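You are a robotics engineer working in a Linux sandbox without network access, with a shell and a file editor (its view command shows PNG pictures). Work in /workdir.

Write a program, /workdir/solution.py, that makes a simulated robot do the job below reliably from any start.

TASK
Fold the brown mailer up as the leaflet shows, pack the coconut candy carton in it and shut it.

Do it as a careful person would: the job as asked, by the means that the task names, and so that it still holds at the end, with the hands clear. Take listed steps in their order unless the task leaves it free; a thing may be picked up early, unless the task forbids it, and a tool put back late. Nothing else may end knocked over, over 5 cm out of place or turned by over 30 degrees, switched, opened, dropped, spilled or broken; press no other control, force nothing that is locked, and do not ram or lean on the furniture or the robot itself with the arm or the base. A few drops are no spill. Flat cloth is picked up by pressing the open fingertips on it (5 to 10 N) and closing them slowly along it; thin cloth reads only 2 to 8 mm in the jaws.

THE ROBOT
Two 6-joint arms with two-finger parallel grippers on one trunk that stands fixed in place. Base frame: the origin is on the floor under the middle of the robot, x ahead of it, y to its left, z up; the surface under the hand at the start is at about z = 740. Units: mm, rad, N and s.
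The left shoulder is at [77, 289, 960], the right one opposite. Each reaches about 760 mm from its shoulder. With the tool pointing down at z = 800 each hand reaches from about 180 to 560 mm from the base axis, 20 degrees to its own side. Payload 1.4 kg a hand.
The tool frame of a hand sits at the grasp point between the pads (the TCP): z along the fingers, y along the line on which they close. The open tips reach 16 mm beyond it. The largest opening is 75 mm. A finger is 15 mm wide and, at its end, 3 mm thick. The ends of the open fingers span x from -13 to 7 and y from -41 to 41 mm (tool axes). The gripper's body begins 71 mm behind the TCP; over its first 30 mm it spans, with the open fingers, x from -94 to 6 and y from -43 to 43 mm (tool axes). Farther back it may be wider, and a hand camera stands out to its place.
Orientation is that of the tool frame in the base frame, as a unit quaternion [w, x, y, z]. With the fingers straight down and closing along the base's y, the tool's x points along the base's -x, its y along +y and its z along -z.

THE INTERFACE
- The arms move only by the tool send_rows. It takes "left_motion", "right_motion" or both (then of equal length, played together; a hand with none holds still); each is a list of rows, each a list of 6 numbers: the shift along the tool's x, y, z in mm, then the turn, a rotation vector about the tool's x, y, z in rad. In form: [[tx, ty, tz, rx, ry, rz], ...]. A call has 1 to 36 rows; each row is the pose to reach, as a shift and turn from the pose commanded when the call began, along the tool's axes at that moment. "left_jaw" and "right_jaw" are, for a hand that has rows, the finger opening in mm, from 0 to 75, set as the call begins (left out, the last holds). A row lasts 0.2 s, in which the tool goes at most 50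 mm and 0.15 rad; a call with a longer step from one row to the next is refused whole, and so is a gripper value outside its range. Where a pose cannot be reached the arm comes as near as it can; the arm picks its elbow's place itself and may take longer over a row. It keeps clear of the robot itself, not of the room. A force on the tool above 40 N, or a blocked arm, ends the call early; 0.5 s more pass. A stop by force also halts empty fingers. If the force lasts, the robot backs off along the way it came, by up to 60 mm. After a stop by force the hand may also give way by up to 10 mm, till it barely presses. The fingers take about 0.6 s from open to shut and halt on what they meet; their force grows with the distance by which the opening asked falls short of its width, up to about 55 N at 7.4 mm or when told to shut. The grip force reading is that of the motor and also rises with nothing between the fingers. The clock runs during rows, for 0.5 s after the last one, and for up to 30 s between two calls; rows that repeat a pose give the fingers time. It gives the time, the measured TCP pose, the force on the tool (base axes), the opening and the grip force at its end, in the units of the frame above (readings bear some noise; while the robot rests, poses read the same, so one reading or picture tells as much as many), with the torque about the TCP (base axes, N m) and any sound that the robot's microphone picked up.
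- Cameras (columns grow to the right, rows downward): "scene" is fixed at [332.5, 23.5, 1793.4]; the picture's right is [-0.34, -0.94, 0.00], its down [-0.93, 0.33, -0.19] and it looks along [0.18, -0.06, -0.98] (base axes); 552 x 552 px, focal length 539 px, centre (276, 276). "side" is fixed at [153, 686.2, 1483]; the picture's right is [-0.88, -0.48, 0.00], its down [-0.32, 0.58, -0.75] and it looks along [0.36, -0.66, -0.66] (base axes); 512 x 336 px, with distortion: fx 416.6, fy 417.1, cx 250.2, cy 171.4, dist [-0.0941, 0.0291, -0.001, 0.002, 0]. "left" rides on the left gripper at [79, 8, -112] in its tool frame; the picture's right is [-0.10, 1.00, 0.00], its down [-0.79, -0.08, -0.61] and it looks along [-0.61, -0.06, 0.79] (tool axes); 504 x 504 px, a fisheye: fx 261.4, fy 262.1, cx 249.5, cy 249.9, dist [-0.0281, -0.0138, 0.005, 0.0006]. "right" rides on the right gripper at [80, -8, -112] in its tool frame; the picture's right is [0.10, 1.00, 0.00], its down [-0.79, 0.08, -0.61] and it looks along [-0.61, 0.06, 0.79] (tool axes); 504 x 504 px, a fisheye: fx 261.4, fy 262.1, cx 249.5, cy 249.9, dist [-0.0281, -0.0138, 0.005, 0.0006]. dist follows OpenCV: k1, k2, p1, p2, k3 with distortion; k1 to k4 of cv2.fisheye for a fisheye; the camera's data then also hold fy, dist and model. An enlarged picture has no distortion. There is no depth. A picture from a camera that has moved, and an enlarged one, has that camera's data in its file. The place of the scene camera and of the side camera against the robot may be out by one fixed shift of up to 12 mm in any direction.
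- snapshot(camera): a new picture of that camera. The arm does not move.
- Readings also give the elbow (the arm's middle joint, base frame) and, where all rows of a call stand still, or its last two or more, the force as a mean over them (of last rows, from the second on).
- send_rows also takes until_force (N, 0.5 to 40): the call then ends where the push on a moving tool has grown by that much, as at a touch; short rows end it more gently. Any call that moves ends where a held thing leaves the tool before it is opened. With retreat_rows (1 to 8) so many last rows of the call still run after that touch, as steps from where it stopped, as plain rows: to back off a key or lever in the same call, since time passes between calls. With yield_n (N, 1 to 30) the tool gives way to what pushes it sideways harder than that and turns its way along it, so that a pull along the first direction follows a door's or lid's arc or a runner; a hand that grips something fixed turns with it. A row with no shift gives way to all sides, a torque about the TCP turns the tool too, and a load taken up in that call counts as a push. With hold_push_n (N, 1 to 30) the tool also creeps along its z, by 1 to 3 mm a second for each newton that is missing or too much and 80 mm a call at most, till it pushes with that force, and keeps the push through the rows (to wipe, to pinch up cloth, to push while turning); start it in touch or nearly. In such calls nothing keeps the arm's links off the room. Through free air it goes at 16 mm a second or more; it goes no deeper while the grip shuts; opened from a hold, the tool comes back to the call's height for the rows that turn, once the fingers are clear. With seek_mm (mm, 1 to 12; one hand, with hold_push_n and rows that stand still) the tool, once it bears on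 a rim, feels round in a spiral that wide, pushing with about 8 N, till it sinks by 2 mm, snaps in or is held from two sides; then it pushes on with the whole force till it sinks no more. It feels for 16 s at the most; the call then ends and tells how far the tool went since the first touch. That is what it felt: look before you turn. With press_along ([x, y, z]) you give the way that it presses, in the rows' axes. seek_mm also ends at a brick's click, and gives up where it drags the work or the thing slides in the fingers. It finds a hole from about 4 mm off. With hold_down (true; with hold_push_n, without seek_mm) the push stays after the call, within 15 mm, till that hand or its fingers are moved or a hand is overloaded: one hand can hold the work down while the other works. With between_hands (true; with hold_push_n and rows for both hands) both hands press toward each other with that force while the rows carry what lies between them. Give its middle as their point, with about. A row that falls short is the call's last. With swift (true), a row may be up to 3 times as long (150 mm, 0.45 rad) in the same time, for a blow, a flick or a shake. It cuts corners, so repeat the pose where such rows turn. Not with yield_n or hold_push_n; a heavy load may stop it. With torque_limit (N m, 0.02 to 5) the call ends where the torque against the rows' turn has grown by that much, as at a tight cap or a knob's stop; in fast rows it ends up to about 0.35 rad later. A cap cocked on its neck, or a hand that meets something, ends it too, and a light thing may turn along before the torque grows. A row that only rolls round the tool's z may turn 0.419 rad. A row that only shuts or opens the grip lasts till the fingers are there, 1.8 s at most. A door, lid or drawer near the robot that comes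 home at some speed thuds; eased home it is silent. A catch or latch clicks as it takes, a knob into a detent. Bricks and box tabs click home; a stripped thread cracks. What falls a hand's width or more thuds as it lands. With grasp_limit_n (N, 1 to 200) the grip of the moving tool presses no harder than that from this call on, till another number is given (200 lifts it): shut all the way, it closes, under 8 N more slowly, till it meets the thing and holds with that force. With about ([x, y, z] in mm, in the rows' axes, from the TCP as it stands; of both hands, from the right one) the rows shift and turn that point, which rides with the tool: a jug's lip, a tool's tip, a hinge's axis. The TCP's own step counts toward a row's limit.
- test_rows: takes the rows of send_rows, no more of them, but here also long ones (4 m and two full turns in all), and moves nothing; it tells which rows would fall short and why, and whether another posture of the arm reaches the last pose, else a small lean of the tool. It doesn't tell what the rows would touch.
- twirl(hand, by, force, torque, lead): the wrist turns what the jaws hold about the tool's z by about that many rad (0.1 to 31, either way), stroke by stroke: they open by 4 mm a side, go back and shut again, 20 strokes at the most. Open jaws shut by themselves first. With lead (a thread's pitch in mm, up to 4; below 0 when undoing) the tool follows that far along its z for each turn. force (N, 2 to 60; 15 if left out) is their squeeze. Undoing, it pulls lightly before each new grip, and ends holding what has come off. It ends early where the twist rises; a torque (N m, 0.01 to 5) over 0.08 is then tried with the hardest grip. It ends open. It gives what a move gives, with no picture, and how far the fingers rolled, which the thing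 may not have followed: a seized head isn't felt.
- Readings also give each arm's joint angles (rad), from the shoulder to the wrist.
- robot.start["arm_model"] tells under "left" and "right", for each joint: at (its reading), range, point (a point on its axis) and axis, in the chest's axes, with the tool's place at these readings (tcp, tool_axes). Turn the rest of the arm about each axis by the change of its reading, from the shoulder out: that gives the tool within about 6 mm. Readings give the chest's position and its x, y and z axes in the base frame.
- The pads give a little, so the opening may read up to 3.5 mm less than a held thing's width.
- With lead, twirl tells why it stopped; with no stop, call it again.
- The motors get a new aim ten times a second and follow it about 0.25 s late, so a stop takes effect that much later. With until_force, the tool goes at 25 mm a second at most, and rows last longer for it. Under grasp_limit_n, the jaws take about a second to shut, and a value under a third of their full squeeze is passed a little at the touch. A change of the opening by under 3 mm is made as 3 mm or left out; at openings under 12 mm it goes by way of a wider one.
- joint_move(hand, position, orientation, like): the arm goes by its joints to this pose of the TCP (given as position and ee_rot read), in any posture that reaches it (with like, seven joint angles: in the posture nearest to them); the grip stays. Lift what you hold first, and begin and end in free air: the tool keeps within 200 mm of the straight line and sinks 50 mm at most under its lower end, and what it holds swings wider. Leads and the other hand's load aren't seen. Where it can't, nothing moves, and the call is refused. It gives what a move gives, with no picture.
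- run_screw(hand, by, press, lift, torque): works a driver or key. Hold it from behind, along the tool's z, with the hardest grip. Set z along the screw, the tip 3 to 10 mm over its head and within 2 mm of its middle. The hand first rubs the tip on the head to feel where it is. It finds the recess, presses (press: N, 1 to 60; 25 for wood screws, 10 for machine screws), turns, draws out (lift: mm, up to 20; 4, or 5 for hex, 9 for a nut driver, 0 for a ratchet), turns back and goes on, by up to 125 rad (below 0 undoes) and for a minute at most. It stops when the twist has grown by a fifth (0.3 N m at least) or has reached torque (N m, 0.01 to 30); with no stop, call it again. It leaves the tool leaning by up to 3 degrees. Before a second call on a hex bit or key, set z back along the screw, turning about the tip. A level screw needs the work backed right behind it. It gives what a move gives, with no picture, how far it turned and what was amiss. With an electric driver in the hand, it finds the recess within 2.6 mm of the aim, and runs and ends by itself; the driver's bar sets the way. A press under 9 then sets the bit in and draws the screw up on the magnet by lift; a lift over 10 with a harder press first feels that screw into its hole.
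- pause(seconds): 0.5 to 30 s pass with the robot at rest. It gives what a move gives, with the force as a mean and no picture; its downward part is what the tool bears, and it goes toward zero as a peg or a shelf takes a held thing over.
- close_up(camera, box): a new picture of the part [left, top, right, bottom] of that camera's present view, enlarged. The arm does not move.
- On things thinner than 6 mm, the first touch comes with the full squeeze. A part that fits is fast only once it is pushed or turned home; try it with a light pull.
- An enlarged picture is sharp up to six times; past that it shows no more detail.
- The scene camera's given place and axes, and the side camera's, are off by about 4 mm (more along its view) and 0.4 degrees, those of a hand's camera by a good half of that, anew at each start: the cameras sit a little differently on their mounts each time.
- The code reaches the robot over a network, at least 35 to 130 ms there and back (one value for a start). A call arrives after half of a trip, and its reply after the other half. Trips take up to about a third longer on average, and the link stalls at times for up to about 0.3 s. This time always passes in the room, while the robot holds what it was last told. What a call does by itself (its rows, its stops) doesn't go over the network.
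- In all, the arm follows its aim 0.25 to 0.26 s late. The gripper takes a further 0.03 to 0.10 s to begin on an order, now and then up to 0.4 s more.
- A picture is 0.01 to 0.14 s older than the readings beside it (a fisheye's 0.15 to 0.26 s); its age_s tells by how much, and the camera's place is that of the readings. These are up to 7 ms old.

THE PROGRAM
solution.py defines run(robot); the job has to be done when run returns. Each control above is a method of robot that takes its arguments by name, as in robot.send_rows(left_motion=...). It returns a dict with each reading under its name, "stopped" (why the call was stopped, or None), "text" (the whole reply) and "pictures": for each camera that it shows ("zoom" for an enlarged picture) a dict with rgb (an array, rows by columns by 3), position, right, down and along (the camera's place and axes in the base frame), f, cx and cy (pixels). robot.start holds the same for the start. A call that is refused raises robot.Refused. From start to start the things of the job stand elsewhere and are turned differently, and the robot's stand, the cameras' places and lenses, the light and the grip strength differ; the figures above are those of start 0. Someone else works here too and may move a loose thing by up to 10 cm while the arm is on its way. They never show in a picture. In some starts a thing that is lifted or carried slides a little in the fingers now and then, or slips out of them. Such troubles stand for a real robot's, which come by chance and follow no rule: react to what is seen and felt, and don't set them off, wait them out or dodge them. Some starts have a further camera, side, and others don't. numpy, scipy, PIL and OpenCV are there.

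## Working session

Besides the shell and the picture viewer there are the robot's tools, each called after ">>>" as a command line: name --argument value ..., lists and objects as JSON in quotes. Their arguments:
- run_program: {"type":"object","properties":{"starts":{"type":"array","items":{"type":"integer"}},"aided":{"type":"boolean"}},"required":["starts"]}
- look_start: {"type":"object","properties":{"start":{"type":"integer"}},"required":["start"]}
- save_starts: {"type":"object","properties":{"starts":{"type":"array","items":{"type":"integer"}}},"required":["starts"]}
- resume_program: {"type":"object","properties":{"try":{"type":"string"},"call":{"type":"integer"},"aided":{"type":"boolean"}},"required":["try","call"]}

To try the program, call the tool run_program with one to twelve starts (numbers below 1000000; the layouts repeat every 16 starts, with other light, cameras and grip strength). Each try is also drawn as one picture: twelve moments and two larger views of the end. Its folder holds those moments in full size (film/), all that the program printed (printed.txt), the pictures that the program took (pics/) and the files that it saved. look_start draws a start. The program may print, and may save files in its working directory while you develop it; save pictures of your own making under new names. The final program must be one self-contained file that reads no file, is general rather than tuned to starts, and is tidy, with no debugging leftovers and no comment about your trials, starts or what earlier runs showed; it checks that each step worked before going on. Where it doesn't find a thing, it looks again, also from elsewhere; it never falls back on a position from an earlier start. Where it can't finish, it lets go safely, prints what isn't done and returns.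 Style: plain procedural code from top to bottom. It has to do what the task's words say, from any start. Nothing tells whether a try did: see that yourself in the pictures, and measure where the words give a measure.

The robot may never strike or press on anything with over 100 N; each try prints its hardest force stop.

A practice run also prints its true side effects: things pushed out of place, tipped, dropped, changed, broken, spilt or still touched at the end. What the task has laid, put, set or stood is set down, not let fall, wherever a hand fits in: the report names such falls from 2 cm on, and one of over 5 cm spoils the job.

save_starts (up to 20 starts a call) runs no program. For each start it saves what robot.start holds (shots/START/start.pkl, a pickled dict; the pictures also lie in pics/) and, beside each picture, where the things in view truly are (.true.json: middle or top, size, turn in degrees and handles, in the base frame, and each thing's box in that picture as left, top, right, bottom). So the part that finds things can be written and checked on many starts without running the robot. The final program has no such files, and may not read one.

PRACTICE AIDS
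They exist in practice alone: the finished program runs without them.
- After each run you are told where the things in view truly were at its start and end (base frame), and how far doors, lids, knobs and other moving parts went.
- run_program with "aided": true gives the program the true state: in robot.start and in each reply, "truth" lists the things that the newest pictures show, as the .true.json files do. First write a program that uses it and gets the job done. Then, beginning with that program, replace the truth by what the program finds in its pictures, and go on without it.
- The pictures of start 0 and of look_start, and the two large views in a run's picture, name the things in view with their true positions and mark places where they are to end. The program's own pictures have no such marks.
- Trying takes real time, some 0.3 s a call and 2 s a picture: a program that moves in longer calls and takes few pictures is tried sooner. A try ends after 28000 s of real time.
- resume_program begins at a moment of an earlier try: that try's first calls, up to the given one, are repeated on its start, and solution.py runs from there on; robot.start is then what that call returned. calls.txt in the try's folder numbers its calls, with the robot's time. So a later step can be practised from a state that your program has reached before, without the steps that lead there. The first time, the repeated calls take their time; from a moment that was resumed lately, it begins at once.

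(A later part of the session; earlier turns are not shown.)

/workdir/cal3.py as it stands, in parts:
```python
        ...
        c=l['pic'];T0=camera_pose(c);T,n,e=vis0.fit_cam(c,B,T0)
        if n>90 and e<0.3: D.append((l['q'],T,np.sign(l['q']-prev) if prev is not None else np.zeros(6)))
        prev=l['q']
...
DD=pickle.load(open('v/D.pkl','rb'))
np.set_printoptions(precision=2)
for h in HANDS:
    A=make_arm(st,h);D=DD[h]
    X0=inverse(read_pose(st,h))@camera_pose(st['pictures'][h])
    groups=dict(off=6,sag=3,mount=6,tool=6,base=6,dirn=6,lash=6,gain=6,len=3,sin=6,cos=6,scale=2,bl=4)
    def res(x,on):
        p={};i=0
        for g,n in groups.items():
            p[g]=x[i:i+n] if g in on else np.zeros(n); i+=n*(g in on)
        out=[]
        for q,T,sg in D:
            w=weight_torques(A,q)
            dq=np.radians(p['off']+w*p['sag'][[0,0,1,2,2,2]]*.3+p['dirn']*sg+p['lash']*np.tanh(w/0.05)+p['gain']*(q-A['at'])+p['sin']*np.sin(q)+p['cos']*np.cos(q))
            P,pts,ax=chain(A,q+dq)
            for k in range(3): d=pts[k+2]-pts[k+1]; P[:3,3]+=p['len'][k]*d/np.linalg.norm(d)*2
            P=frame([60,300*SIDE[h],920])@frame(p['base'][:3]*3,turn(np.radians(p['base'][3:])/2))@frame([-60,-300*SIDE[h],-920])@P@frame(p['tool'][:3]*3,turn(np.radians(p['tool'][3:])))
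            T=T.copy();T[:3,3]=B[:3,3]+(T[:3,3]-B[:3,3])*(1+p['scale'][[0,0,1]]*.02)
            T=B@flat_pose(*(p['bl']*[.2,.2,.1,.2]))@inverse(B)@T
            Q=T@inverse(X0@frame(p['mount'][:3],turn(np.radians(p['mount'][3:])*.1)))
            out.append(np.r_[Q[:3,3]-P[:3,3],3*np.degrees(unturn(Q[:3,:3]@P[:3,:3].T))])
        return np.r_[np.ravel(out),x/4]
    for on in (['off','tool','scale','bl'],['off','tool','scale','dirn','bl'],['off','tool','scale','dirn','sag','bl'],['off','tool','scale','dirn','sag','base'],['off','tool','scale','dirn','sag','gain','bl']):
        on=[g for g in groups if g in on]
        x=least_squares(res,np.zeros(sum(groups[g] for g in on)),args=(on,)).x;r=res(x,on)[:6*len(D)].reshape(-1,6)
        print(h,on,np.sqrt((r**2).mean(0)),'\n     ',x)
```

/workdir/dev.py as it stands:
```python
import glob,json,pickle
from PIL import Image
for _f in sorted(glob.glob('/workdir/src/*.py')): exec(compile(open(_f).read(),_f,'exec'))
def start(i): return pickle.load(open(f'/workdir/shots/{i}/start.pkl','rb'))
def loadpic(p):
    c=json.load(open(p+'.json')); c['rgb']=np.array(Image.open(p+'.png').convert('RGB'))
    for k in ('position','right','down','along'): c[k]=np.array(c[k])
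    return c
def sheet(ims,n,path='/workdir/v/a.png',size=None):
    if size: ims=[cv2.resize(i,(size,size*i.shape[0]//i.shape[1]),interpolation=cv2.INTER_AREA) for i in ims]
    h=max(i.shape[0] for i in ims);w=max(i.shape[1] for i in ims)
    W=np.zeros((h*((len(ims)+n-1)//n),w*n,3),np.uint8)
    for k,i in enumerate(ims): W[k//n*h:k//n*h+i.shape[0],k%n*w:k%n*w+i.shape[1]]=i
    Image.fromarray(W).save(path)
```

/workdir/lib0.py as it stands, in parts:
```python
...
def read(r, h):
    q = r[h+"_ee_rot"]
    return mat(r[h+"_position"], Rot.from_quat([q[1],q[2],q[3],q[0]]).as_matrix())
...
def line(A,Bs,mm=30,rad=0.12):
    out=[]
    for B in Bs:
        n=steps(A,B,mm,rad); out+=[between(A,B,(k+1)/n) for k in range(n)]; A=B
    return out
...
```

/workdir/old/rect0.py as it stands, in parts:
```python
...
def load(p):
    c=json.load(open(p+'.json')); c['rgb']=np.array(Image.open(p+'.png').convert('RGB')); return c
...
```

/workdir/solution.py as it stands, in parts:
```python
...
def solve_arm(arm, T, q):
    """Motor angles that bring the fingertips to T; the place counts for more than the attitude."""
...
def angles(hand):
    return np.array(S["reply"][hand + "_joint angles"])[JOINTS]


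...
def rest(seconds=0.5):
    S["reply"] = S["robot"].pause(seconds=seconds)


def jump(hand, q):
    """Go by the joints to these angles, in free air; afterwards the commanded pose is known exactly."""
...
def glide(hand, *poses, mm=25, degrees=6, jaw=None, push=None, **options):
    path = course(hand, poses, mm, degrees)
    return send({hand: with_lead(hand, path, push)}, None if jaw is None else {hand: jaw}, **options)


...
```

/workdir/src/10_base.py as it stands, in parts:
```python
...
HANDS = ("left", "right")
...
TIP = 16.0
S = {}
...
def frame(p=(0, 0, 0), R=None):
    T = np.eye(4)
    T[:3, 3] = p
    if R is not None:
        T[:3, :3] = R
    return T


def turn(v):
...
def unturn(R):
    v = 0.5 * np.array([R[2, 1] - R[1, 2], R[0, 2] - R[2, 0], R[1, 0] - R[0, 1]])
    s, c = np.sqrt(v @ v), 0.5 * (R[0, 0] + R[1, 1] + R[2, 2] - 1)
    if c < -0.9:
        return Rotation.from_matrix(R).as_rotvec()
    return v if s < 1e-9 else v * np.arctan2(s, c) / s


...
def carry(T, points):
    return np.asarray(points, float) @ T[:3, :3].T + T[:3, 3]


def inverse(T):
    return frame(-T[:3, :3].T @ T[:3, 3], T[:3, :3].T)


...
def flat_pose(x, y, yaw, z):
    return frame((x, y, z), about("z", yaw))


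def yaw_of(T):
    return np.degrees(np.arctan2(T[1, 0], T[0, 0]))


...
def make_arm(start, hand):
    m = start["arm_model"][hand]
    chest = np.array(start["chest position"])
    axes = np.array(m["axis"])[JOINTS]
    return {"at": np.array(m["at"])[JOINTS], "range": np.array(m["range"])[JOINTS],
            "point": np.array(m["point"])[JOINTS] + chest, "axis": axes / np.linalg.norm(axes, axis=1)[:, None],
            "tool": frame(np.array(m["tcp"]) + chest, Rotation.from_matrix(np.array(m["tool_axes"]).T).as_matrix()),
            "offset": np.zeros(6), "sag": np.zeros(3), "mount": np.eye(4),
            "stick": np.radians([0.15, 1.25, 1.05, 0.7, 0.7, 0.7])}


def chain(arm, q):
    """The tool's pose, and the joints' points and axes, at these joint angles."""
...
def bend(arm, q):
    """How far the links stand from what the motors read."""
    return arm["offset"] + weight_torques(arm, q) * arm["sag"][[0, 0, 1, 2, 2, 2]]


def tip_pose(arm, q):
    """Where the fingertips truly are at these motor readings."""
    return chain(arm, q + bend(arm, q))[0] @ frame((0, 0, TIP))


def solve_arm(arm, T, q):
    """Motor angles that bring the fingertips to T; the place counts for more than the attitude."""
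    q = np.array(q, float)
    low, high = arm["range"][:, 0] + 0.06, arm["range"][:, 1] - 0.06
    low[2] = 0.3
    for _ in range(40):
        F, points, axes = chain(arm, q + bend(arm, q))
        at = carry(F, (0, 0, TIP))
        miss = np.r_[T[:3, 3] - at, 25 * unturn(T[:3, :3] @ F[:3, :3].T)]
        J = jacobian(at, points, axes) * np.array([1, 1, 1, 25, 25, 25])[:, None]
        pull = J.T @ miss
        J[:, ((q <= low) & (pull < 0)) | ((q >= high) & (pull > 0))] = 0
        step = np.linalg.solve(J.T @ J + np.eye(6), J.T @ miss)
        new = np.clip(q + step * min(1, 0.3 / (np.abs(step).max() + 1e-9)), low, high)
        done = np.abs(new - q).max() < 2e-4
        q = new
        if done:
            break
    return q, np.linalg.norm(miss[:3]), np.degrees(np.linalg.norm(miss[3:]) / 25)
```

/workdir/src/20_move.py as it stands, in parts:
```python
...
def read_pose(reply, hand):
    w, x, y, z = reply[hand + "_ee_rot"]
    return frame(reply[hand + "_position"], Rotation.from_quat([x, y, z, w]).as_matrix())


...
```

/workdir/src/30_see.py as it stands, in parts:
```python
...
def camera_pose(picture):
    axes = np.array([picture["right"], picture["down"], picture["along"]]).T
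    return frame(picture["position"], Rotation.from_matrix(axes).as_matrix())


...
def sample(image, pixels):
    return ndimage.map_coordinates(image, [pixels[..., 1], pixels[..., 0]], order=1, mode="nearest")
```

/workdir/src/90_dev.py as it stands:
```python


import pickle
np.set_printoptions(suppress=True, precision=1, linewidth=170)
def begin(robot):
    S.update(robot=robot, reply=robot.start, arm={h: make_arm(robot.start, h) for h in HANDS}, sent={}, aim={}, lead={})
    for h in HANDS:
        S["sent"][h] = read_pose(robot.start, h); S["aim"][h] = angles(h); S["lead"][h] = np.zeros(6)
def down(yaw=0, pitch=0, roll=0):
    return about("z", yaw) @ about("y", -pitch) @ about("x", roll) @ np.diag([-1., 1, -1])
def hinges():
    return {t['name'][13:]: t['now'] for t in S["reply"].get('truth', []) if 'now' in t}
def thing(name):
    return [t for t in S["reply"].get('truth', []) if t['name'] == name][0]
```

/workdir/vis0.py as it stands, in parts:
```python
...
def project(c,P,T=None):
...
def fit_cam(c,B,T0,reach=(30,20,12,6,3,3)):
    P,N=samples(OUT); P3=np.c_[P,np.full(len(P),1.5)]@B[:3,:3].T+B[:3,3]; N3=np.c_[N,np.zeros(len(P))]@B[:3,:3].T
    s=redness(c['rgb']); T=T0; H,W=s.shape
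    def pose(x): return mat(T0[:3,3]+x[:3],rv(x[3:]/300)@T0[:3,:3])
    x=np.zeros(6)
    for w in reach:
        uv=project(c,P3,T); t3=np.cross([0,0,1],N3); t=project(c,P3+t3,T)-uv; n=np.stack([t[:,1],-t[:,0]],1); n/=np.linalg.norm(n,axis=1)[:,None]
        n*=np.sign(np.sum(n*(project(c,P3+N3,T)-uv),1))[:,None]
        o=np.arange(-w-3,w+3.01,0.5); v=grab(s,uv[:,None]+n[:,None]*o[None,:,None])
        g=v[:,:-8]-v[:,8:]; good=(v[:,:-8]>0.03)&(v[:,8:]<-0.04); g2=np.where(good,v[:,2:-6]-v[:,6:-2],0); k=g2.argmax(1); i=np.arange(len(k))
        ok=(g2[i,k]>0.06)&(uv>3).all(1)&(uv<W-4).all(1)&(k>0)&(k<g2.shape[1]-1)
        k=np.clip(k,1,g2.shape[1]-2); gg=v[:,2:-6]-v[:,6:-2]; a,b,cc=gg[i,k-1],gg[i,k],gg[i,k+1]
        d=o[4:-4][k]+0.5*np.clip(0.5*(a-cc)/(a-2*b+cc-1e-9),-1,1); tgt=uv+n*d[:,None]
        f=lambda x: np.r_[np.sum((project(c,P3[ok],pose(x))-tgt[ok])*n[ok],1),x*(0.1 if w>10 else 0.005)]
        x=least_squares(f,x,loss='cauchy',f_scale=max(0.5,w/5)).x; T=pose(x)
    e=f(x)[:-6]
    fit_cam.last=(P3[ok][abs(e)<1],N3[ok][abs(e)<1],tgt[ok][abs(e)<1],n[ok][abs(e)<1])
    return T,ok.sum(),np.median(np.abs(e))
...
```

```bash
cd /workdir; sed -i 's/tgt=uv+n\*d\[:,None\]/tgt=uv+n*(d[:,None]-0.33)/; s/P,N=samples(OUT); P3=/P,N=samples(OUT); P=P+0.45*N; P3=/' vis0.py; rm v/D.pkl; python3 - <<'EOF'
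s=open('cal3.py').read()
s=s.replace("np.sign(l['q']-prev) if","(l['q']-prev) if").replace("p['dirn']*sg","p['dirn']*np.sign(sg)+p['lag']*sg").replace("scale=2,","lag=6,scale=2,")
a=s.index("    for on in (");b=s.index("\n",a)
s=s[:a]+"    for on in (['off','tool','bl','sag','dirn'],['off','tool','bl','sag','lag'],['off','tool','scale','bl','sag','dirn'],['off','tool','dirn','sag','gain','bl'],['off','tool','dirn','sag','base'],['off','tool','dirn','sag','base','gain'],['off','tool','dirn','sag','base','len']):"+s[b:]
s=s.replace("x=least_squares(res,np.zeros(sum(groups[g] for g in on)),args=(on,)).x","x=least_squares(res,np.zeros(sum(groups[g] for g in on)),args=(on,),method='lm').x")
s=s.replace("'\\n     ',x)","'\\n     ',*[f'{g}{v}' for g,v in zip(on,np.split(x,np.cumsum([groups[g] for g in on])))])").replace("precision=2","precision=1,linewidth=250").replace("np.sqrt((r**2).mean(0))","np.sqrt((r**2).mean(0)).round(2).tolist()")
open('cal3.py','w').write(s)
EOF
python3 cal3.py
```

```text
left ['off', 'sag', 'tool', 'dirn', 'bl'] [0.74, 1.11, 1.08, 0.52, 0.51, 0.52] 
      off[ 0.   1.1 -3.4  1.3  0.8 -1.6] sag[-0.1  1.8  1.4] tool[-1.   0.2  1.8  0.  -0.   1.6] dirn[-0.2 -0.1 -0.1 -0.2 -0.1 -0.1] bl[ -9.9 -11.7   1.1  -1. ]
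left ['off', 'sag', 'tool', 'lag', 'bl'] [0.89, 1.49, 1.14, 0.57, 0.55, 0.58] 
      off[ 0.   0.7 -3.6  1.4  0.8 -1.6] sag[-0.   2.   1.3] tool[-1.   0.2  2.   0.   0.   1.6] lag[-0.5 -0.2  0.  -0.2 -0.4 -0.1] bl[-10.7 -12.9   1.9  -1.3]
left ['off', 'sag', 'tool', 'dirn', 'scale', 'bl'] [0.71, 0.76, 1.12, 0.56, 0.48, 0.42] 
      off[ 0.   1.6 -2.2  0.5  0.9 -1.6] sag[-0.2  1.3  1. ] tool[-0.5  0.3  1.3  0.1  0.   1.6] dirn[-0.2 -0.1 -0.  -0.1 -0.1 -0.1] scale[ 0.7 -0.6] bl[-7.3 -8.9  1.5 -1.3]
left ['off', 'sag', 'tool', 'dirn', 'gain', 'bl'] [0.62, 0.83, 1.09, 0.52, 0.53, 0.77] 
      off[ 0.1  1.1 -3.7  1.6  0.8 -1.6] sag[0.1 1.6 2.3] tool[-1.   0.2  1.3  0.1 -0.   1.6] dirn[-0.1 -0.1 -0.1 -0.2 -0.1 -0.2] gain[-0.8 -0.2  0.4  0.7  0.   0. ] bl[-6.2 -7.5  1.  -0.4]
left ['off', 'sag', 'tool', 'base', 'dirn'] [0.49, 0.72, 0.29, 0.33, 0.31, 0.31] 
      off[ 0.2  0.  -1.1  1.6  0.3 -1.5] sag[0.2 0.7 0.6] tool[-1.   0.1  1.   0.1 -0.   1.5] base[ 2.6 -0.8 -1.6  0.5 -1.9 -0.1] dirn[-0.2 -0.1 -0.1 -0.1 -0.2 -0.1]
left ['off', 'sag', 'tool', 'base', 'dirn', 'gain'] [0.41, 0.66, 0.3, 0.26, 0.24, 0.34] 
      off[ 0.2  0.7 -0.2  1.   0.3 -1.5] sag[ 0.1  0.4 -0.1] tool[-1.1  0.2  0.9  0.1 -0.1  1.4] base[ 2.6 -0.7 -1.   0.4 -2.2 -0.1] dirn[-0.1 -0.1 -0.  -0.1 -0.1 -0.1] gain[-0.3 -0.4 -0.5 -0.4 -0.5  0. ]
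left ['off', 'sag', 'tool', 'base', 'dirn', 'len'] [0.38, 0.65, 0.27, 0.26, 0.21, 0.3] 
      off[ 0.2  0.4 -0.3  1.1  0.3 -1.5] sag[0.2 0.3 0.6] tool[-1.1  0.2  0.7  0.1 -0.   1.5] base[ 3.3 -1.3 -0.7  0.7 -1.6 -0.1] dirn[-0.1 -0.1 -0.  -0.1 -0.1 -0.1] len[-1.2 -0.7 -0.7]
right ['off', 'sag', 'tool', 'dirn', 'bl'] [0.82, 0.8, 0.86, 0.38, 0.41, 0.52] 
      off[ 0.1 -0.4 -0.  -0.2  0.2  0.1] sag[0.1 0.2 0.8] tool[-1.   0.   0.5 -0.1  0.2  0. ] dirn[-0.2 -0.1 -0.2 -0.2 -0.2 -0.1] bl[ 2.4 -2.7  1.8  3.3]
right ['off', 'sag', 'tool', 'lag', 'bl'] [1.1, 0.93, 1.06, 0.4, 0.55, 0.61] 
      off[ 0.2 -0.5 -0.5 -0.1  0.3  0.1] sag[0.1 0.5 0.4] tool[-0.9  0.1  0.6 -0.1  0.1  0.1] lag[-0.6 -0.4 -0.4 -0.4 -0.7 -0. ] bl[ 2.6 -3.2  1.2  3. ]
right ['off', 'sag', 'tool', 'dirn', 'scale', 'bl'] [0.46, 0.45, 0.89, 0.37, 0.33, 0.46] 
      off[ 0.1 -0.4  0.4 -0.2  0.2  0.1] sag[ 0.1 -0.2  0.5] tool[-0.6  0.  -0.2 -0.1  0.2  0.1] dirn[-0.2 -0.1 -0.1 -0.2 -0.1 -0.1] scale[0.6 0.6] bl[-0.3  0.8  1.   1.4]
right ['off', 'sag', 'tool', 'dirn', 'gain', 'bl'] [0.49, 0.5, 0.88, 0.43, 0.39, 0.54] 
      off[ 0.2  0.4  0.7 -0.8  0.2  0.1] sag[-0.1 -0.2  0.7] tool[-1.1  0.1  0.  -0.1  0.2  0.1] dirn[-0.2 -0.1 -0.1 -0.2 -0.1 -0.2] gain[-0.6 -0.5 -0.6 -0.3 -0.2  0.1] bl[ 1.3 -1.1  1.7  2.5]
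right ['off', 'sag', 'tool', 'base', 'dirn'] [0.69, 0.48, 0.38, 0.31, 0.34, 0.3] 
      off[-0.  -0.8 -0.4  0.4 -0.2  0.2] sag[0.2 0.2 0.6] tool[-1.1  0.1 -0.3 -0.1  0.1  0.1] base[ 0.4  0.7 -2.1 -0.4 -1.5 -0. ] dirn[-0.2 -0.1 -0.1 -0.1 -0.1 -0.1]
right ['off', 'sag', 'tool', 'base', 'dirn', 'gain'] [0.43, 0.33, 0.35, 0.27, 0.3, 0.32] 
      off[-0.  -0.2  0.4 -0.3 -0.2  0.2] sag[ 0.1  0.  -0. ] tool[-1.1  0.1 -0.5 -0.1  0.1  0.1] base[ 0.4  0.7 -1.7 -0.4 -1.4 -0. ] dirn[-0.2 -0.1 -0.1 -0.1 -0.1 -0.1] gain[-0.3 -0.5 -0.7 -0.5 -0.5  0. ]
right ['off', 'sag', 'tool', 'base', 'dirn', 'len'] [0.37, 0.35, 0.32, 0.24, 0.28, 0.26] 
      off[-0.  -0.5 -0.2 -0.  -0.3  0.2] sag[0.2 0.2 0.8] tool[-1.1  0.1 -0.8 -0.1  0.2  0.1] base[ 1.2  1.1 -1.2 -0.7 -1.1 -0. ] dirn[-0.2 -0.1 -0.1 -0.1 -0.1 -0.1] len[-1.5 -1.1  0.2]
```

```bash
cd /workdir; cat > top.py <<'EOF'
from dev import *
ims=[]
for i in range(16):
    c=start(i)['pictures']['scene'];k=0.5
    Y,X=np.meshgrid(np.arange(550,-500,-1/k),np.arange(950,100,-1/k))
    uv=project(c,camera_pose(c),np.stack([X,Y,X*0+740],-1)).astype(np.float32)
    im=cv2.remap(c['rgb'],uv[...,0],uv[...,1],cv2.INTER_LINEAR)
    for x in range(200,901,100): cv2.line(im,(0,int((950-x)*k)),(999,int((950-x)*k)),(255,255,0) if x==400 else (90,90,255),1)
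    for y in range(-400,501,200): cv2.line(im,(int((550-y)*k),0),(int((550-y)*k),999),(255,255,0) if y==0 else (90,90,255),1)
    cv2.putText(im,str(i),(5,25),0,0.8,(255,0,0),2);ims.append(im)
sheet(ims,4)
EOF
python3 top.py
```

```text
(no output)
```

View /workdir/v/a.png

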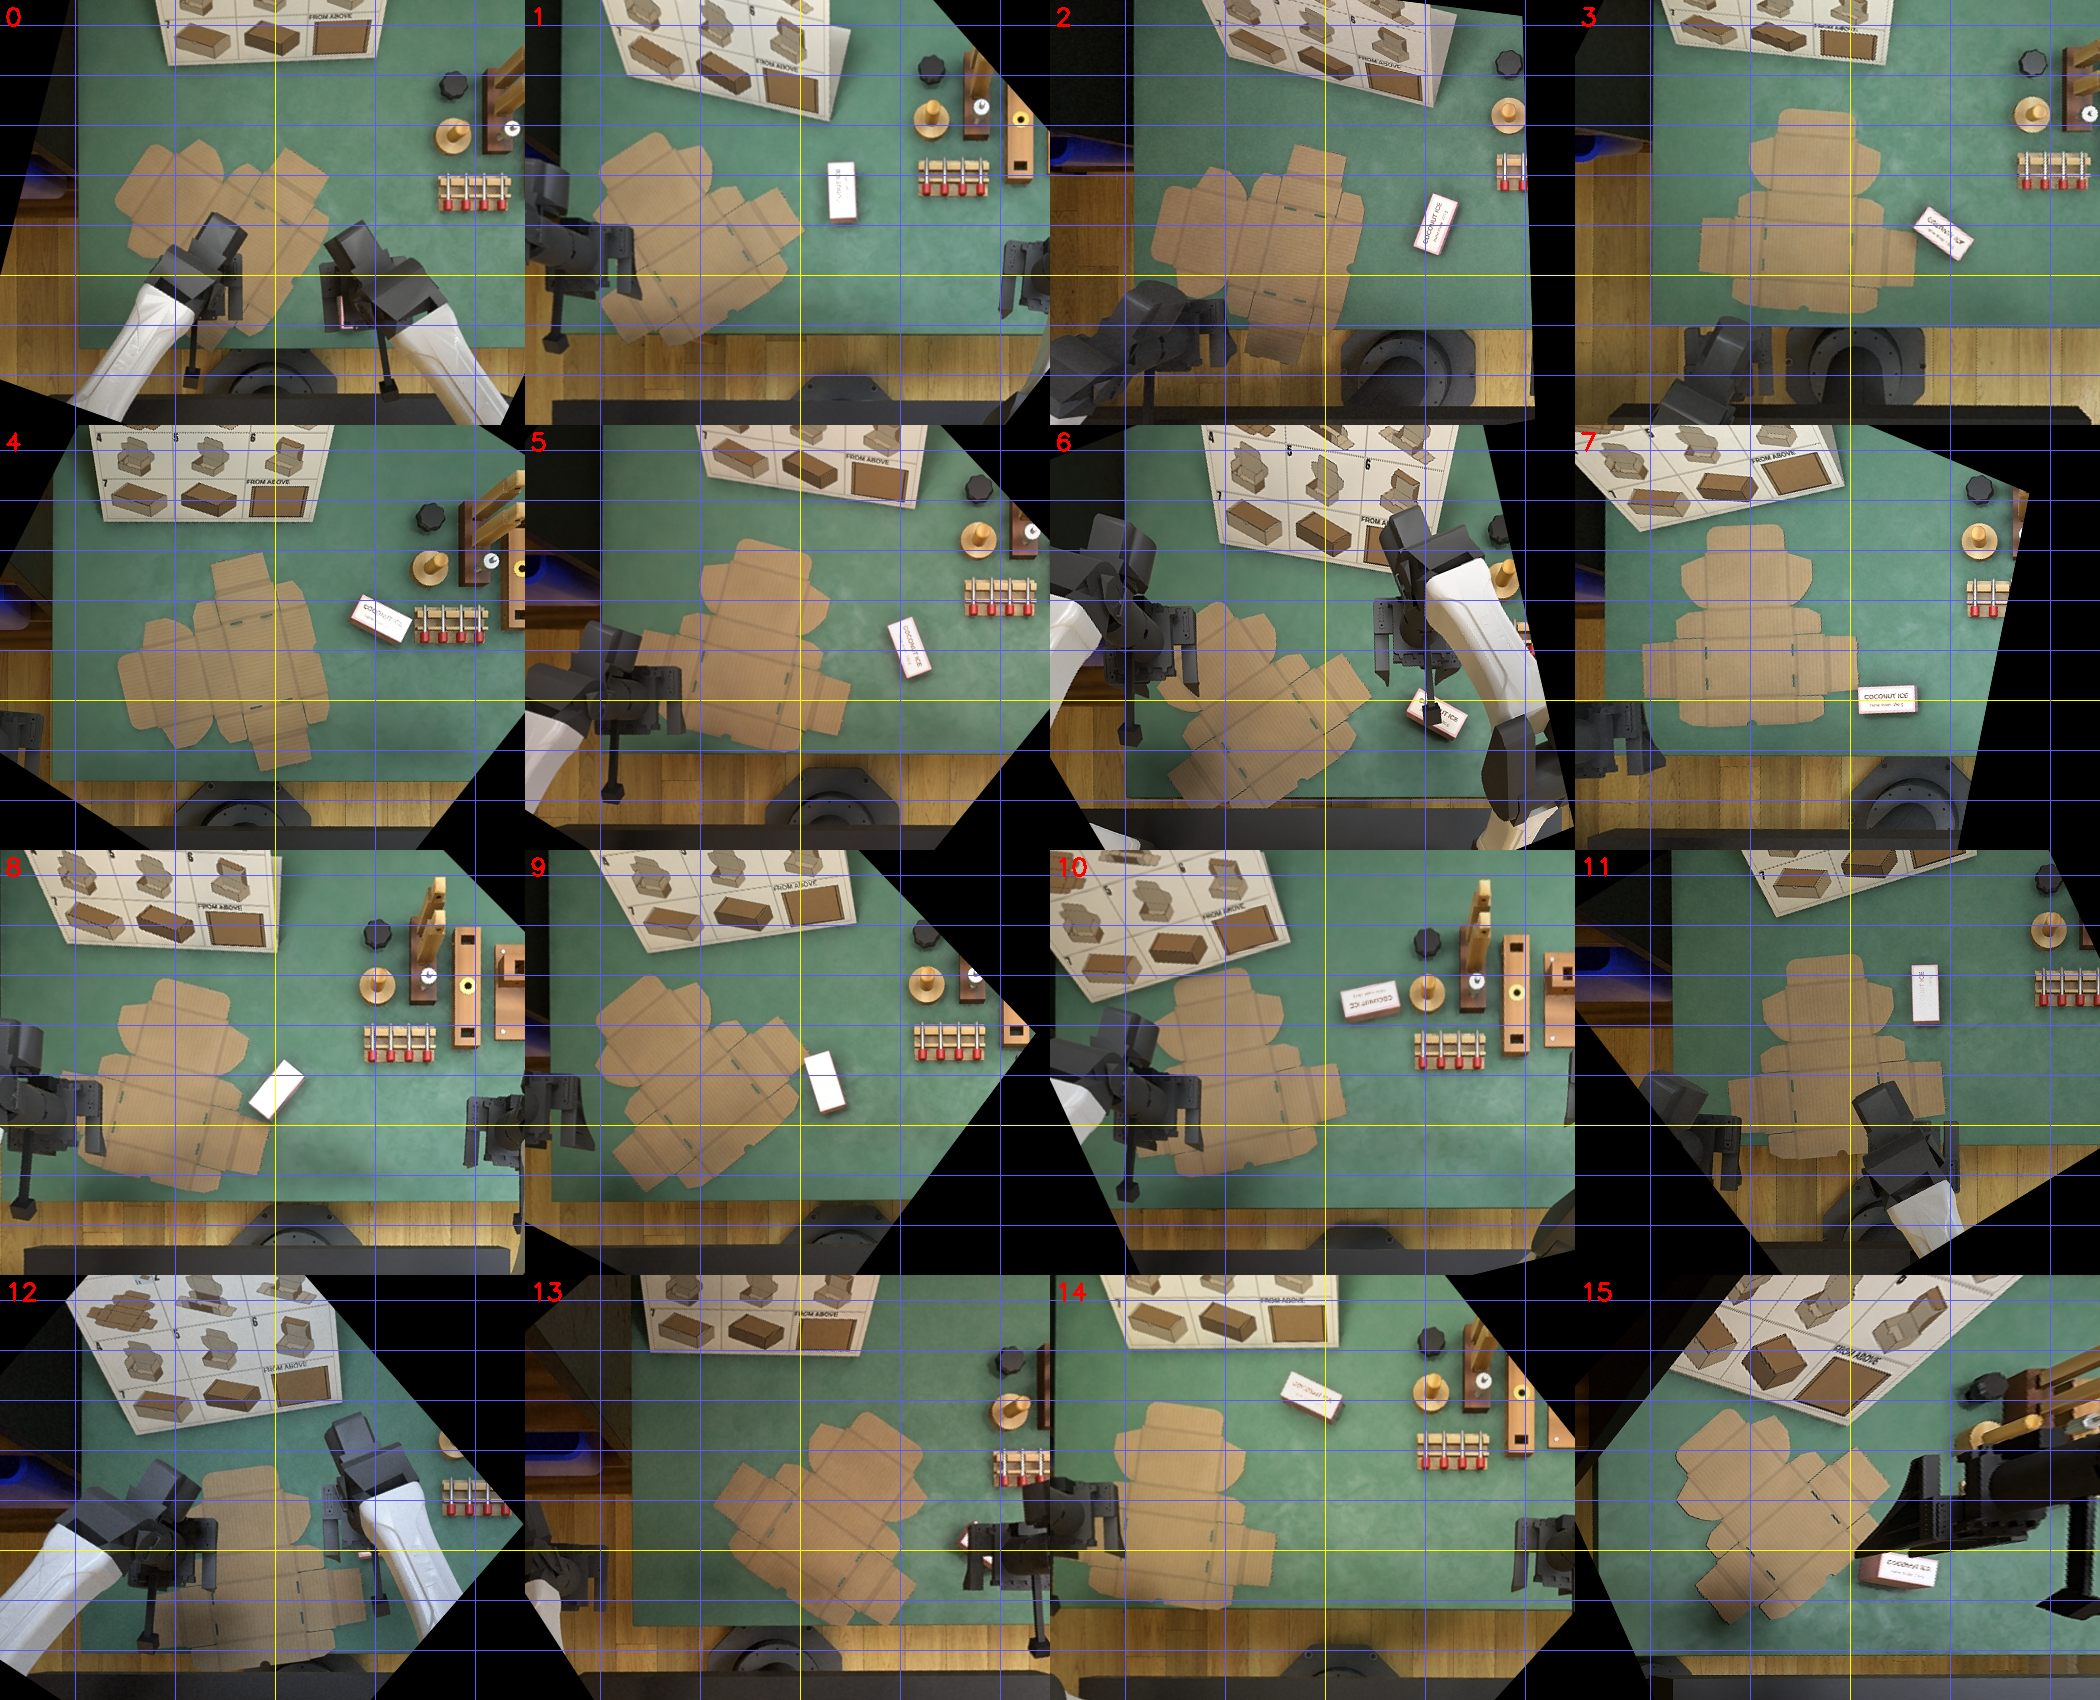

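```bash
cd /workdir; cat > tips.py <<'EOF'
from dev import *
ims=[]
for i in (0,2,3,7,11,12):
  st=start(i)
  for h in HANDS:
    c=st['pictures'][h];X=inverse(read_pose(st,h))@camera_pose(c);k=5
    im=(255*(c['rgb']/255)**0.6).astype(np.uint8)[195:255,150:360];im=cv2.resize(im,None,fx=k,fy=k,interpolation=cv2.INTER_CUBIC)
    for s in (1,-1):
        for p in ([6,37.5,16],[6,40.5,16],[-6,37.5,16],[6,37.5,0]):
            u=project(c,X,np.array(p)*[1,s,1.]);cv2.circle(im,(int((u[0]-150+.5)*k),int((u[1]-195+.5)*k)),2,(255,0,0),-1)
    ims.append(im);print(i,h,X[:3,3],st[h+'_finger_gap'],c['f'],c['cx'],c['cy'])
sheet(ims,2,size=800)
EOF
python3 tips.py
```

```text
0 left [  80.    7. -112.] 74.9 261.4 249.5 249.9
0 right [  78.9   -7.6 -112.1] 74.9 261.4 249.5 249.9
2 left [  80.1    8.3 -111.9] 74.9 261.4 249.5 249.9
2 right [  79.3   -7.7 -111.7] 74.9 261.4 249.5 249.9
3 left [  80.2    7.9 -112.1] 75.0 261.4 249.5 249.9
3 right [  79.    -7.7 -111.8] 75.0 261.4 249.5 249.9
7 left [  78.9    7.8 -112. ] 74.9 261.4 249.5 249.9
7 right [  79.9   -7.7 -111.8] 74.9 261.4 249.5 249.9
11 left [  79.7    7.2 -112. ] 75.0 261.4 249.5 249.9
11 right [  79.7   -7.5 -112. ] 75.0 261.4 249.5 249.9
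12 left [  79.3    8.3 -111.7] 75.0 261.4 249.5 249.9
12 right [  79.5   -8.1 -111.8] 75.0 261.4 249.5 249.9
```

View /workdir/v/a.png

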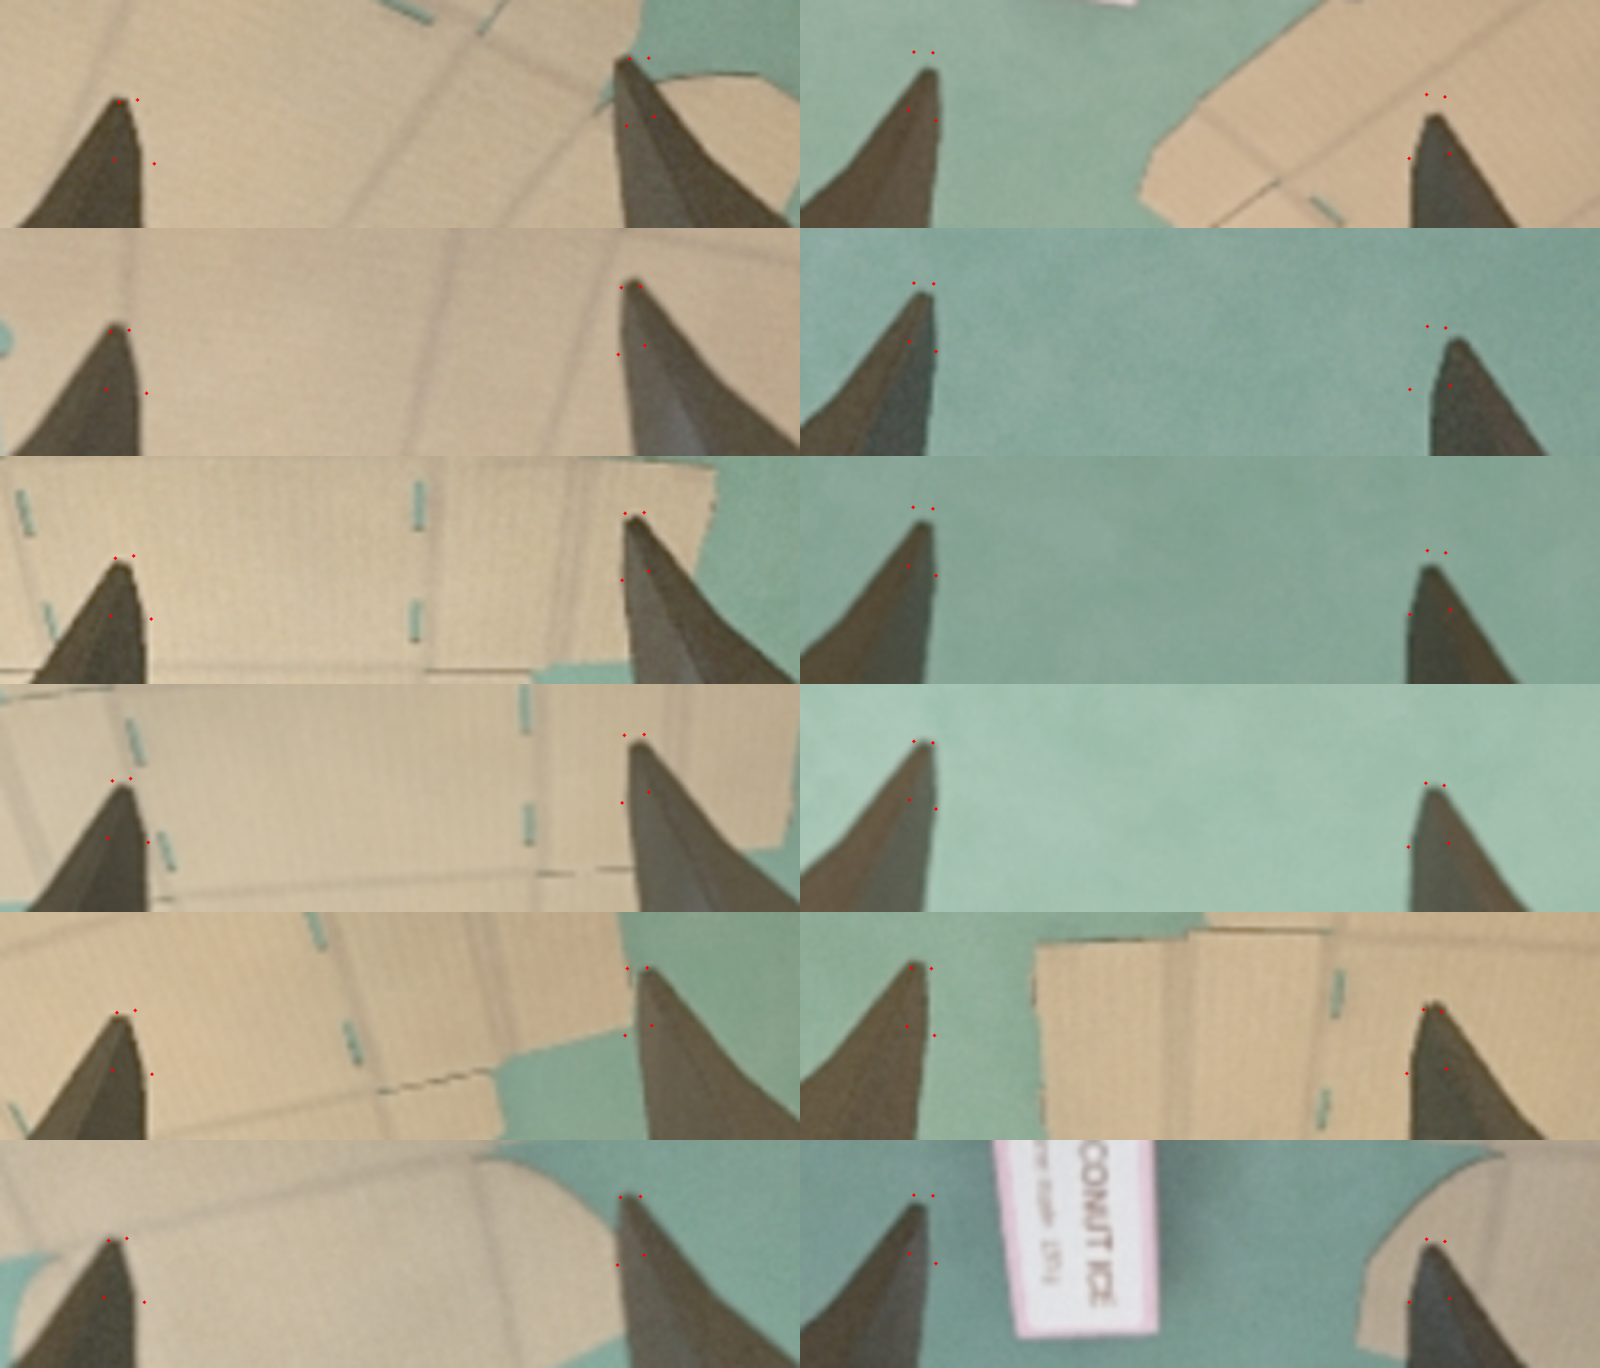

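```bash
cd /workdir; python3 - <<'EOF'
s=open('src/10_base.py').read()
s=s.replace('''            "offset": np.zeros(6), "sag": np.zeros(3), "mount": np.eye(4),
''','''            "offset": np.zeros(6), "sag": np.zeros(3), "foot": np.eye(4), "tip": frame((0, 0, TIP)),
            "camera": inverse(read_pose(start, hand) @ frame((0, 0, TIP))) @ camera_pose(start["pictures"][hand]),
''')
s=s.replace('''    return chain(arm, q + bend(arm, q))[0] @ frame((0, 0, TIP))
''','''    return arm["foot"] @ chain(arm, q + bend(arm, q))[0] @ arm["tip"]
''')
s=s.replace('''    low[2] = 0.3
''','''    low[2] = 0.3
    T = inverse(arm["foot"]) @ T
''')
s=s.replace('''        at = carry(F, (0, 0, TIP))
        miss''','''        F = F @ arm["tip"]
        at = F[:3, 3]
        miss''')
open('src/10_base.py','w').write(s)
EOF
cat > src/25_blank.py <<'EOF'


# ---------------------------------------------------------------- the mailer's shape
# The mailer's frame: origin on the table under the middle of its floor, x to its right, y toward the lid, z up.

BOARD = 3.0
HALF_OUTLINE = [
    (0, -105.3), (5.3, -106.8), (9.2, -110.7), (10.6, -116), (89.5, -116), (91, -114), (119, -112.3), (143.7, -98.5),
    (143.7, -66), (139.5, -61.8), (139.5, -60), (150.7, -60), (151, -56), (212.2, -52.8), (212.2, -43), (215.3, -40),
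    (215.3, -21), (212.2, -18.5), (212.2, 18.5), (215.3, 21), (215.3, 40), (212.2, 43), (212.2, 52.8), (151, 56),
    (150.7, 60), (139.5, 60), (139.5, 61.8), (143.7, 66), (143.7, 98.5), (119, 112.3), (91, 114), (89, 117), (89, 120),
    (96.5, 124), (104.5, 130.5), (114, 142), (126, 161), (130, 167.5), (130, 205.7), (82.5, 223.3), (82, 230), (77, 231),
    (77, 259), (75.5, 267), (70.5, 275), (63.5, 279.5), (55.5, 281.3), (0, 281.3)]
OUTLINE = np.array(HALF_OUTLINE + [(-x, y) for x, y in HALF_OUTLINE[-2:0:-1]], float)


def along_edges(polygon, step):
    """Points along a polygon's longer edges, with the edges' directions."""
    points, ways = [], []
    for a, b in zip(polygon, np.roll(polygon, -1, 0)):
        length = np.linalg.norm(b - a)
        if length >= 7:
            way = (b - a) / length
            for s in np.linspace(2, length - 2, max(1, int((length - 3) / step)) + 2)[1:-1]:
                points.append(a + way * s)
                ways.append(way)
    return np.array(points), np.array(ways)
EOF
cat >> src/30_see.py <<'EOF'


def redness(picture):
    """Above zero on brown board, below on the green table."""
    rgb = cv2.GaussianBlur(picture["rgb"].astype(np.float32), (0, 0), 0.6)
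    return (rgb[..., 0] - rgb[..., 1]) / (rgb.sum(-1) + 30)


def find_edges(picture, red, T, points, outward, reach):
    """Search across projected edges for the step from board to table. Gives where found, the normals, and which."""
    pixels = project(picture, T, points)
    way = project(picture, T, points + np.cross([0, 0, 1], outward)) - pixels
    normal = np.stack([way[:, 1], -way[:, 0]], 1) / (np.linalg.norm(way, axis=1)[:, None] + 1e-9)
    normal *= np.sign(np.sum(normal * (project(picture, T, points + outward) - pixels), 1))[:, None]
    steps = np.arange(-reach - 3, reach + 3.01, 0.5)
    v = sample(red, pixels[:, None] + normal[:, None] * steps[None, :, None])
    drop = v[:, 2:-6] - v[:, 6:-2]
    best = np.where((v[:, :-8] > 0.02) & (v[:, 8:] < -0.03), drop, 0)
    i, k = np.arange(len(v)), best.argmax(1)
    inside = ((pixels > 3) & (pixels < np.array(red.shape[::-1]) - 4)).all(1)
    found = (best[i, k] > 0.05) & inside & (k > 0) & (k < best.shape[1] - 1)
    k = np.clip(k, 1, best.shape[1] - 2)
    a, b, c = drop[i, k - 1], drop[i, k], drop[i, k + 1]
    at = steps[4:-4][k] + 0.5 * np.clip(0.5 * (a - c) / np.minimum(a - 2 * b + c, -1e-9), -1, 1)
    return pixels + normal * (at[:, None] - 0.33), normal, found


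def nudged(T, x):
    return frame(T[:3, 3] + x[:3], turn(x[3:] / 200) @ T[:3, :3])


def fit_camera(picture, T, reaches):
    """The camera's pose in the frame of the flat blank, from a guess T, and how firmly the picture fixes it."""
    flat, ways = along_edges(OUTLINE, 4)
    outward = np.c_[ways[:, 1], -ways[:, 0], np.zeros(len(ways))]
    points = np.c_[flat, np.full(len(flat), BOARD / 2)] + 0.45 * outward
    red, x = redness(picture), np.zeros(6)
    for reach in reaches:
        seen, normal, found = find_edges(picture, red, nudged(T, x), points, outward, reach)

        def misses(v):
            across = np.sum((project(picture, nudged(T, v), points[found]) - seen[found]) * normal[found], 1)
            return np.r_[across, v * (0.1 if reach > 10 else 0.005)]

        fit = least_squares(misses, x, loss="cauchy", f_scale=max(0.5, reach / 5))
        x = fit.x
    good = int(np.sum(np.abs(fit.fun[:-6]) < 0.7))
    if good < 50 or good < 0.75 * found.sum():
        return None
    spread = 0.6 ** 2 * np.linalg.inv(fit.jac.T @ fit.jac) + np.diag([0.35, 0.35, 0.35, 0.3, 0.3, 0.3]) ** 2
    return nudged(T, x), np.linalg.cholesky(np.linalg.inv(spread)).T


FINGERTIPS = np.array([[5.0, -39, 0], [5.0, 39, 0]])


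def find_fingertips(pictures, camera):
    """The pixels of the open fingers' tips, which stand dark against whatever the hand has looked at."""
    bright = np.max([cv2.GaussianBlur(p["rgb"].max(-1).astype(np.float32), (0, 0), 0.5) for p in pictures], 0)
    out = []
    for u, v in project(pictures[0], camera, FINGERTIPS):
        du, dv = np.meshgrid(np.arange(-12, 12, 0.25), np.arange(-12, 14, 0.25))
        patch = sample(bright, np.stack([u + du, v + dv], -1))
        dark = patch < (np.percentile(patch, 3) + np.median(patch[:12])) / 2
        top = int(np.argmax(dark.sum(1) >= 6))
        out.append((u + du[top:top + 8][dark[top:top + 8]].mean(), v + dv[top, 0]))
    return np.array(out)
EOF
cat > src/40_calib.py <<'EOF'


# ---------------------------------------------------------------- calibration of the arms

ERRORS = np.r_[np.full(6, np.radians(2.0)), np.radians([0.1, 0.15, 0.3]), 3, 3, 3, np.radians([0.7, 0.7, 0.3]),
               3, 2, 3, np.radians([0.5, 0.5, 1.0]), 2, 2, 2, np.radians([0.25, 0.25, 0.25])]
PLAY = np.radians(0.14)


def with_errors(arm, x):
    """The arm as it would be with these errors of its joints, its foot, its hand and its camera's mount."""
    e, foot = x * ERRORS, frame(arm["point"][0])
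    return dict(arm, offset=e[:6], sag=e[6:9], foot=foot @ frame(e[9:12], turn(e[12:15])) @ inverse(foot),
                tip=arm["tip"] @ frame(e[15:18], turn(e[18:21])), camera=arm["camera"] @ frame(e[21:24], turn(e[24:27])))


def calibrate(views, tips, blank):
    """Fit both arms' errors and the blank's pose to the hand cameras' views of the flat blank."""
    plain = {h: make_arm(S["robot"].start, h) for h in HANDS}
    n = len(ERRORS)

    def blank_at(x):
        return blank @ flat_pose(x[-4], x[-3], x[-2] / 4, x[-1] / 10)

    def misses_of(hand, x):
        own = x[:n] if hand == "left" else x[n:2 * n]
        arm, B, out = with_errors(plain[hand], own), inverse(blank_at(x)), [own]
        for q, came, T, weight in views[hand]:
            C = B @ tip_pose(arm, q - PLAY * came) @ arm["camera"]
            out.append(weight @ np.r_[C[:3, 3] - T[:3, 3], 200 * unturn(C[:3, :3] @ T[:3, :3].T)])
        picture, pixels = tips[hand]
        out.append((project(picture, arm["camera"], FINGERTIPS) - pixels).ravel() / 0.5)
        return np.concatenate(out)

    fit = least_squares(lambda x: np.concatenate([misses_of(h, x) for h in HANDS] + [x[-4:] / 15]),
                        np.zeros(2 * n + 4), loss="soft_l1", f_scale=2.5, max_nfev=15)
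    for i, hand in enumerate(HANDS):
        S["arm"][hand] = with_errors(plain[hand], fit.x[i * n:(i + 1) * n])
    S["fit"] = fit
    return blank_at(fit.x)
EOF
cat > cal5.py <<'EOF'
from dev import *
import time,types
st=start(11);L=pickle.load(open('runs/006_start11/cal.pkl','rb'))
B=flat_pose(443,19,-85,740)
S.update(robot=types.SimpleNamespace(start=st),arm={})
views={};tips={}
t=time.time()
for h in HANDS:
    views[h]=[];prev=None;pics=[]
    for l in L:
        if l['h']!=h: continue
        c=l['pic'];f=fit_camera(c,inverse(B)@camera_pose(c),(30,20,12,6,3,3));pics.append(c)
        if f: views[h].append((l['q'],np.zeros(6) if prev is None else np.clip((l['q']-prev)/0.02,-1,1),*f))
        prev=l['q']
    A=make_arm(st,h);tips[h]=(c,find_fingertips(pics,A['camera']));print(len(views[h]),tips[h][1]-project(c,A['camera'],FINGERTIPS))
print(time.time()-t)
B2=calibrate(views,tips,B);print(time.time()-t,B2[:3,3],yaw_of(B2),np.sqrt((S['fit'].fun**2).mean()));print(S['fit'].x[:54].reshape(2,-1))
pickle.dump(S['arm'],open('arm11.pkl','wb'))
full=dict(S['arm'])
for sub in (slice(0,8),slice(8,16),slice(0,12)):
    B3=calibrate({h:views[h][sub] for h in HANDS},tips,B)
    for h in HANDS:
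        e=np.array([(inverse(B3)@tip_pose(S['arm'][h],v[0]))[:3,3]-(inverse(B2)@tip_pose(full[h],v[0]))[:3,3] for v in views[h]]);print(sub,h,np.sqrt((e**2).mean(0)),abs(e).max(0),B3[:3,3])
EOF
python3 cal5.py
```

```text
20 [[-2.1 -0.2]
 [ 3.3 -1. ]]
20 [[-1.9 -3.2]
 [ 1.3 -3.8]]
1.9452087879180908
12.807822465896606 [438.7  22.  741.8] -84.46749039585481 1.1064678646573296
[[-0.2  0.1 -0.2  0.7  0.2 -1.2  0.5  0.6  0.5  0.1 -0.8 -1.   0.4 -1.2  0.  -0.1  0.2 -0.2  0.2 -0.   0.5 -0.1 -0.2  2.7 -0.  -0.2  0.2]
 [ 0.2 -0.4  0.1  0.1 -0.1  0.   0.8 -0.3  0.8 -0.1  0.8 -1.5 -0.3 -1.   0.   0.1 -0.1 -0.6 -0.1  0.3  0.1  0.1  0.8  1.6 -0.1 -0.   0.6]]
slice(0, 8, None) left [0.4 0.4 0.2] [0.7 0.8 0.4] [439.7  22.4 741.5]
slice(0, 8, None) right [0.3 0.6 0.5] [0.8 1.2 1.1] [439.7  22.4 741.5]
slice(8, 16, None) left [0.4 0.3 0.1] [0.8 0.7 0.3] [438.   20.4 741.3]
slice(8, 16, None) right [0.5 1.  0.5] [1.2 2.7 1.5] [438.   20.4 741.3]
slice(0, 12, None) left [0.3 0.5 0.2] [0.7 1.2 0.3] [438.6  23.2 742. ]
slice(0, 12, None) right [0.3 0.5 0.3] [0.7 0.9 0.5] [438.6  23.2 742. ]
```

```bash
cd /workdir; cat >> cal5.py <<'EOF'
for h in HANDS: full[h]['foot']=B@inverse(B2)@full[h]['foot']
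pickle.dump(full,open('arm11.pkl','wb'))
EOF
python3 cal5.py >/dev/null; cat >> src/90_dev.py <<'EOF'
def tool(z, x):
    z = np.array(z, float); z /= np.linalg.norm(z); x = np.array(x, float); x -= z * (x @ z); x /= np.linalg.norm(x)
    return np.array([x, np.cross(z, x), z]).T
def at(p, R, y=0):
    return S["box"] @ frame(p, R) @ frame((0, -y, 0))
def local(h, y=0):
    return (inverse(S["box"]) @ tip(h) @ frame((0, y, 0)))[:3, 3]
def true_box():
    t = thing("brown mailer"); return flat_pose(t["centre"][0], t["centre"][1], t["yaw"], 740)
def show(tag, h, y=0):
    t = thing("brown mailer")
    print(tag, local(h, y), np.array(S["reply"][h + "_wrist_force"]) @ S["box"][:3, :3], {k.replace('right','R').replace('left','L'): round(v) for k, v in hinges().items() if abs(v) > 0.6}, t["centre"], t["yaw"], t["tilt"] or "", [l for l in S["reply"]["text"].split("\n") if "sound" in l or "click" in l] or "")
def zoom(p=(0, 0, 30), mm=180, cam="scene"):
    c = S["robot"].start["pictures"][cam] if cam in S["robot"].start["pictures"] else S["cams"][cam]
    P = carry(S["box"], p); u, v = project(c, camera_pose(c), P); r = mm * c["f"] / np.linalg.norm(P - c["position"])
    H, W = c["rgb"].shape[:2]
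    return S["robot"].close_up(camera=cam, box=[int(max(0, u - r)), int(max(0, v - r)), int(min(W, u + r)), int(min(H, v + r))])["pictures"]["zoom"]
EOF
cat > exp.py <<'EOF'
def run(robot):
    begin(robot); S['arm']=pickle.load(open('/workdir/arm11.pkl','rb')); S['box']=true_box()
    RL=tool((.35,.35,-1),(-1,-1,0))
    jump('left',solve_arm(S['arm']['left'],at((-40,0,80),RL),angles('left'))[0])
    t=np.radians(40); R=tool((-np.sin(t),0.1,-np.cos(t)),(0,-1,0))
    jump('right',solve_arm(S['arm']['right'],at((218,0,60),R,39),angles('right'))[0]); print(np.degrees(angles('right')), R)
    glide('left',at((-40,0,20),RL),jaw=0); show('above','left')
    glide('left',at((-40,0,3),RL),mm=5); rest(); show('touch','left')
    glide('left',at((-40,0,3),RL),push=np.array([0,0,-8.])); rest(); show('hold','left')
    Y=39 if (R@[0,1,0])[2]<0 else -39
    glide('right',at((218,0,15),R,Y),jaw=75); rest(); show('above','right',Y)
    glide('right',at((218,0,0),R,Y),mm=4); rest(); show('touch','right',Y)
    glide('right',at((218,0,-4),R,Y),mm=4); rest(); show('touch','right',Y)
    for x in (212,206,200,194):
        glide('right',at((x,0,-2),R,Y),mm=3); show(f'push {x}','right',Y)
    robot.snapshot(camera='right')
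    for z in (3,8,14,20,30):
        glide('right',at((194-z*.3,0,z),R,Y),mm=3); show(f'lift {z}','right',Y)
    robot.snapshot(camera='right')
    zoom((150,0,20),cam='side')
EOF
cat src/*.py exp.py > solution.py
```

```text
(no output)
```

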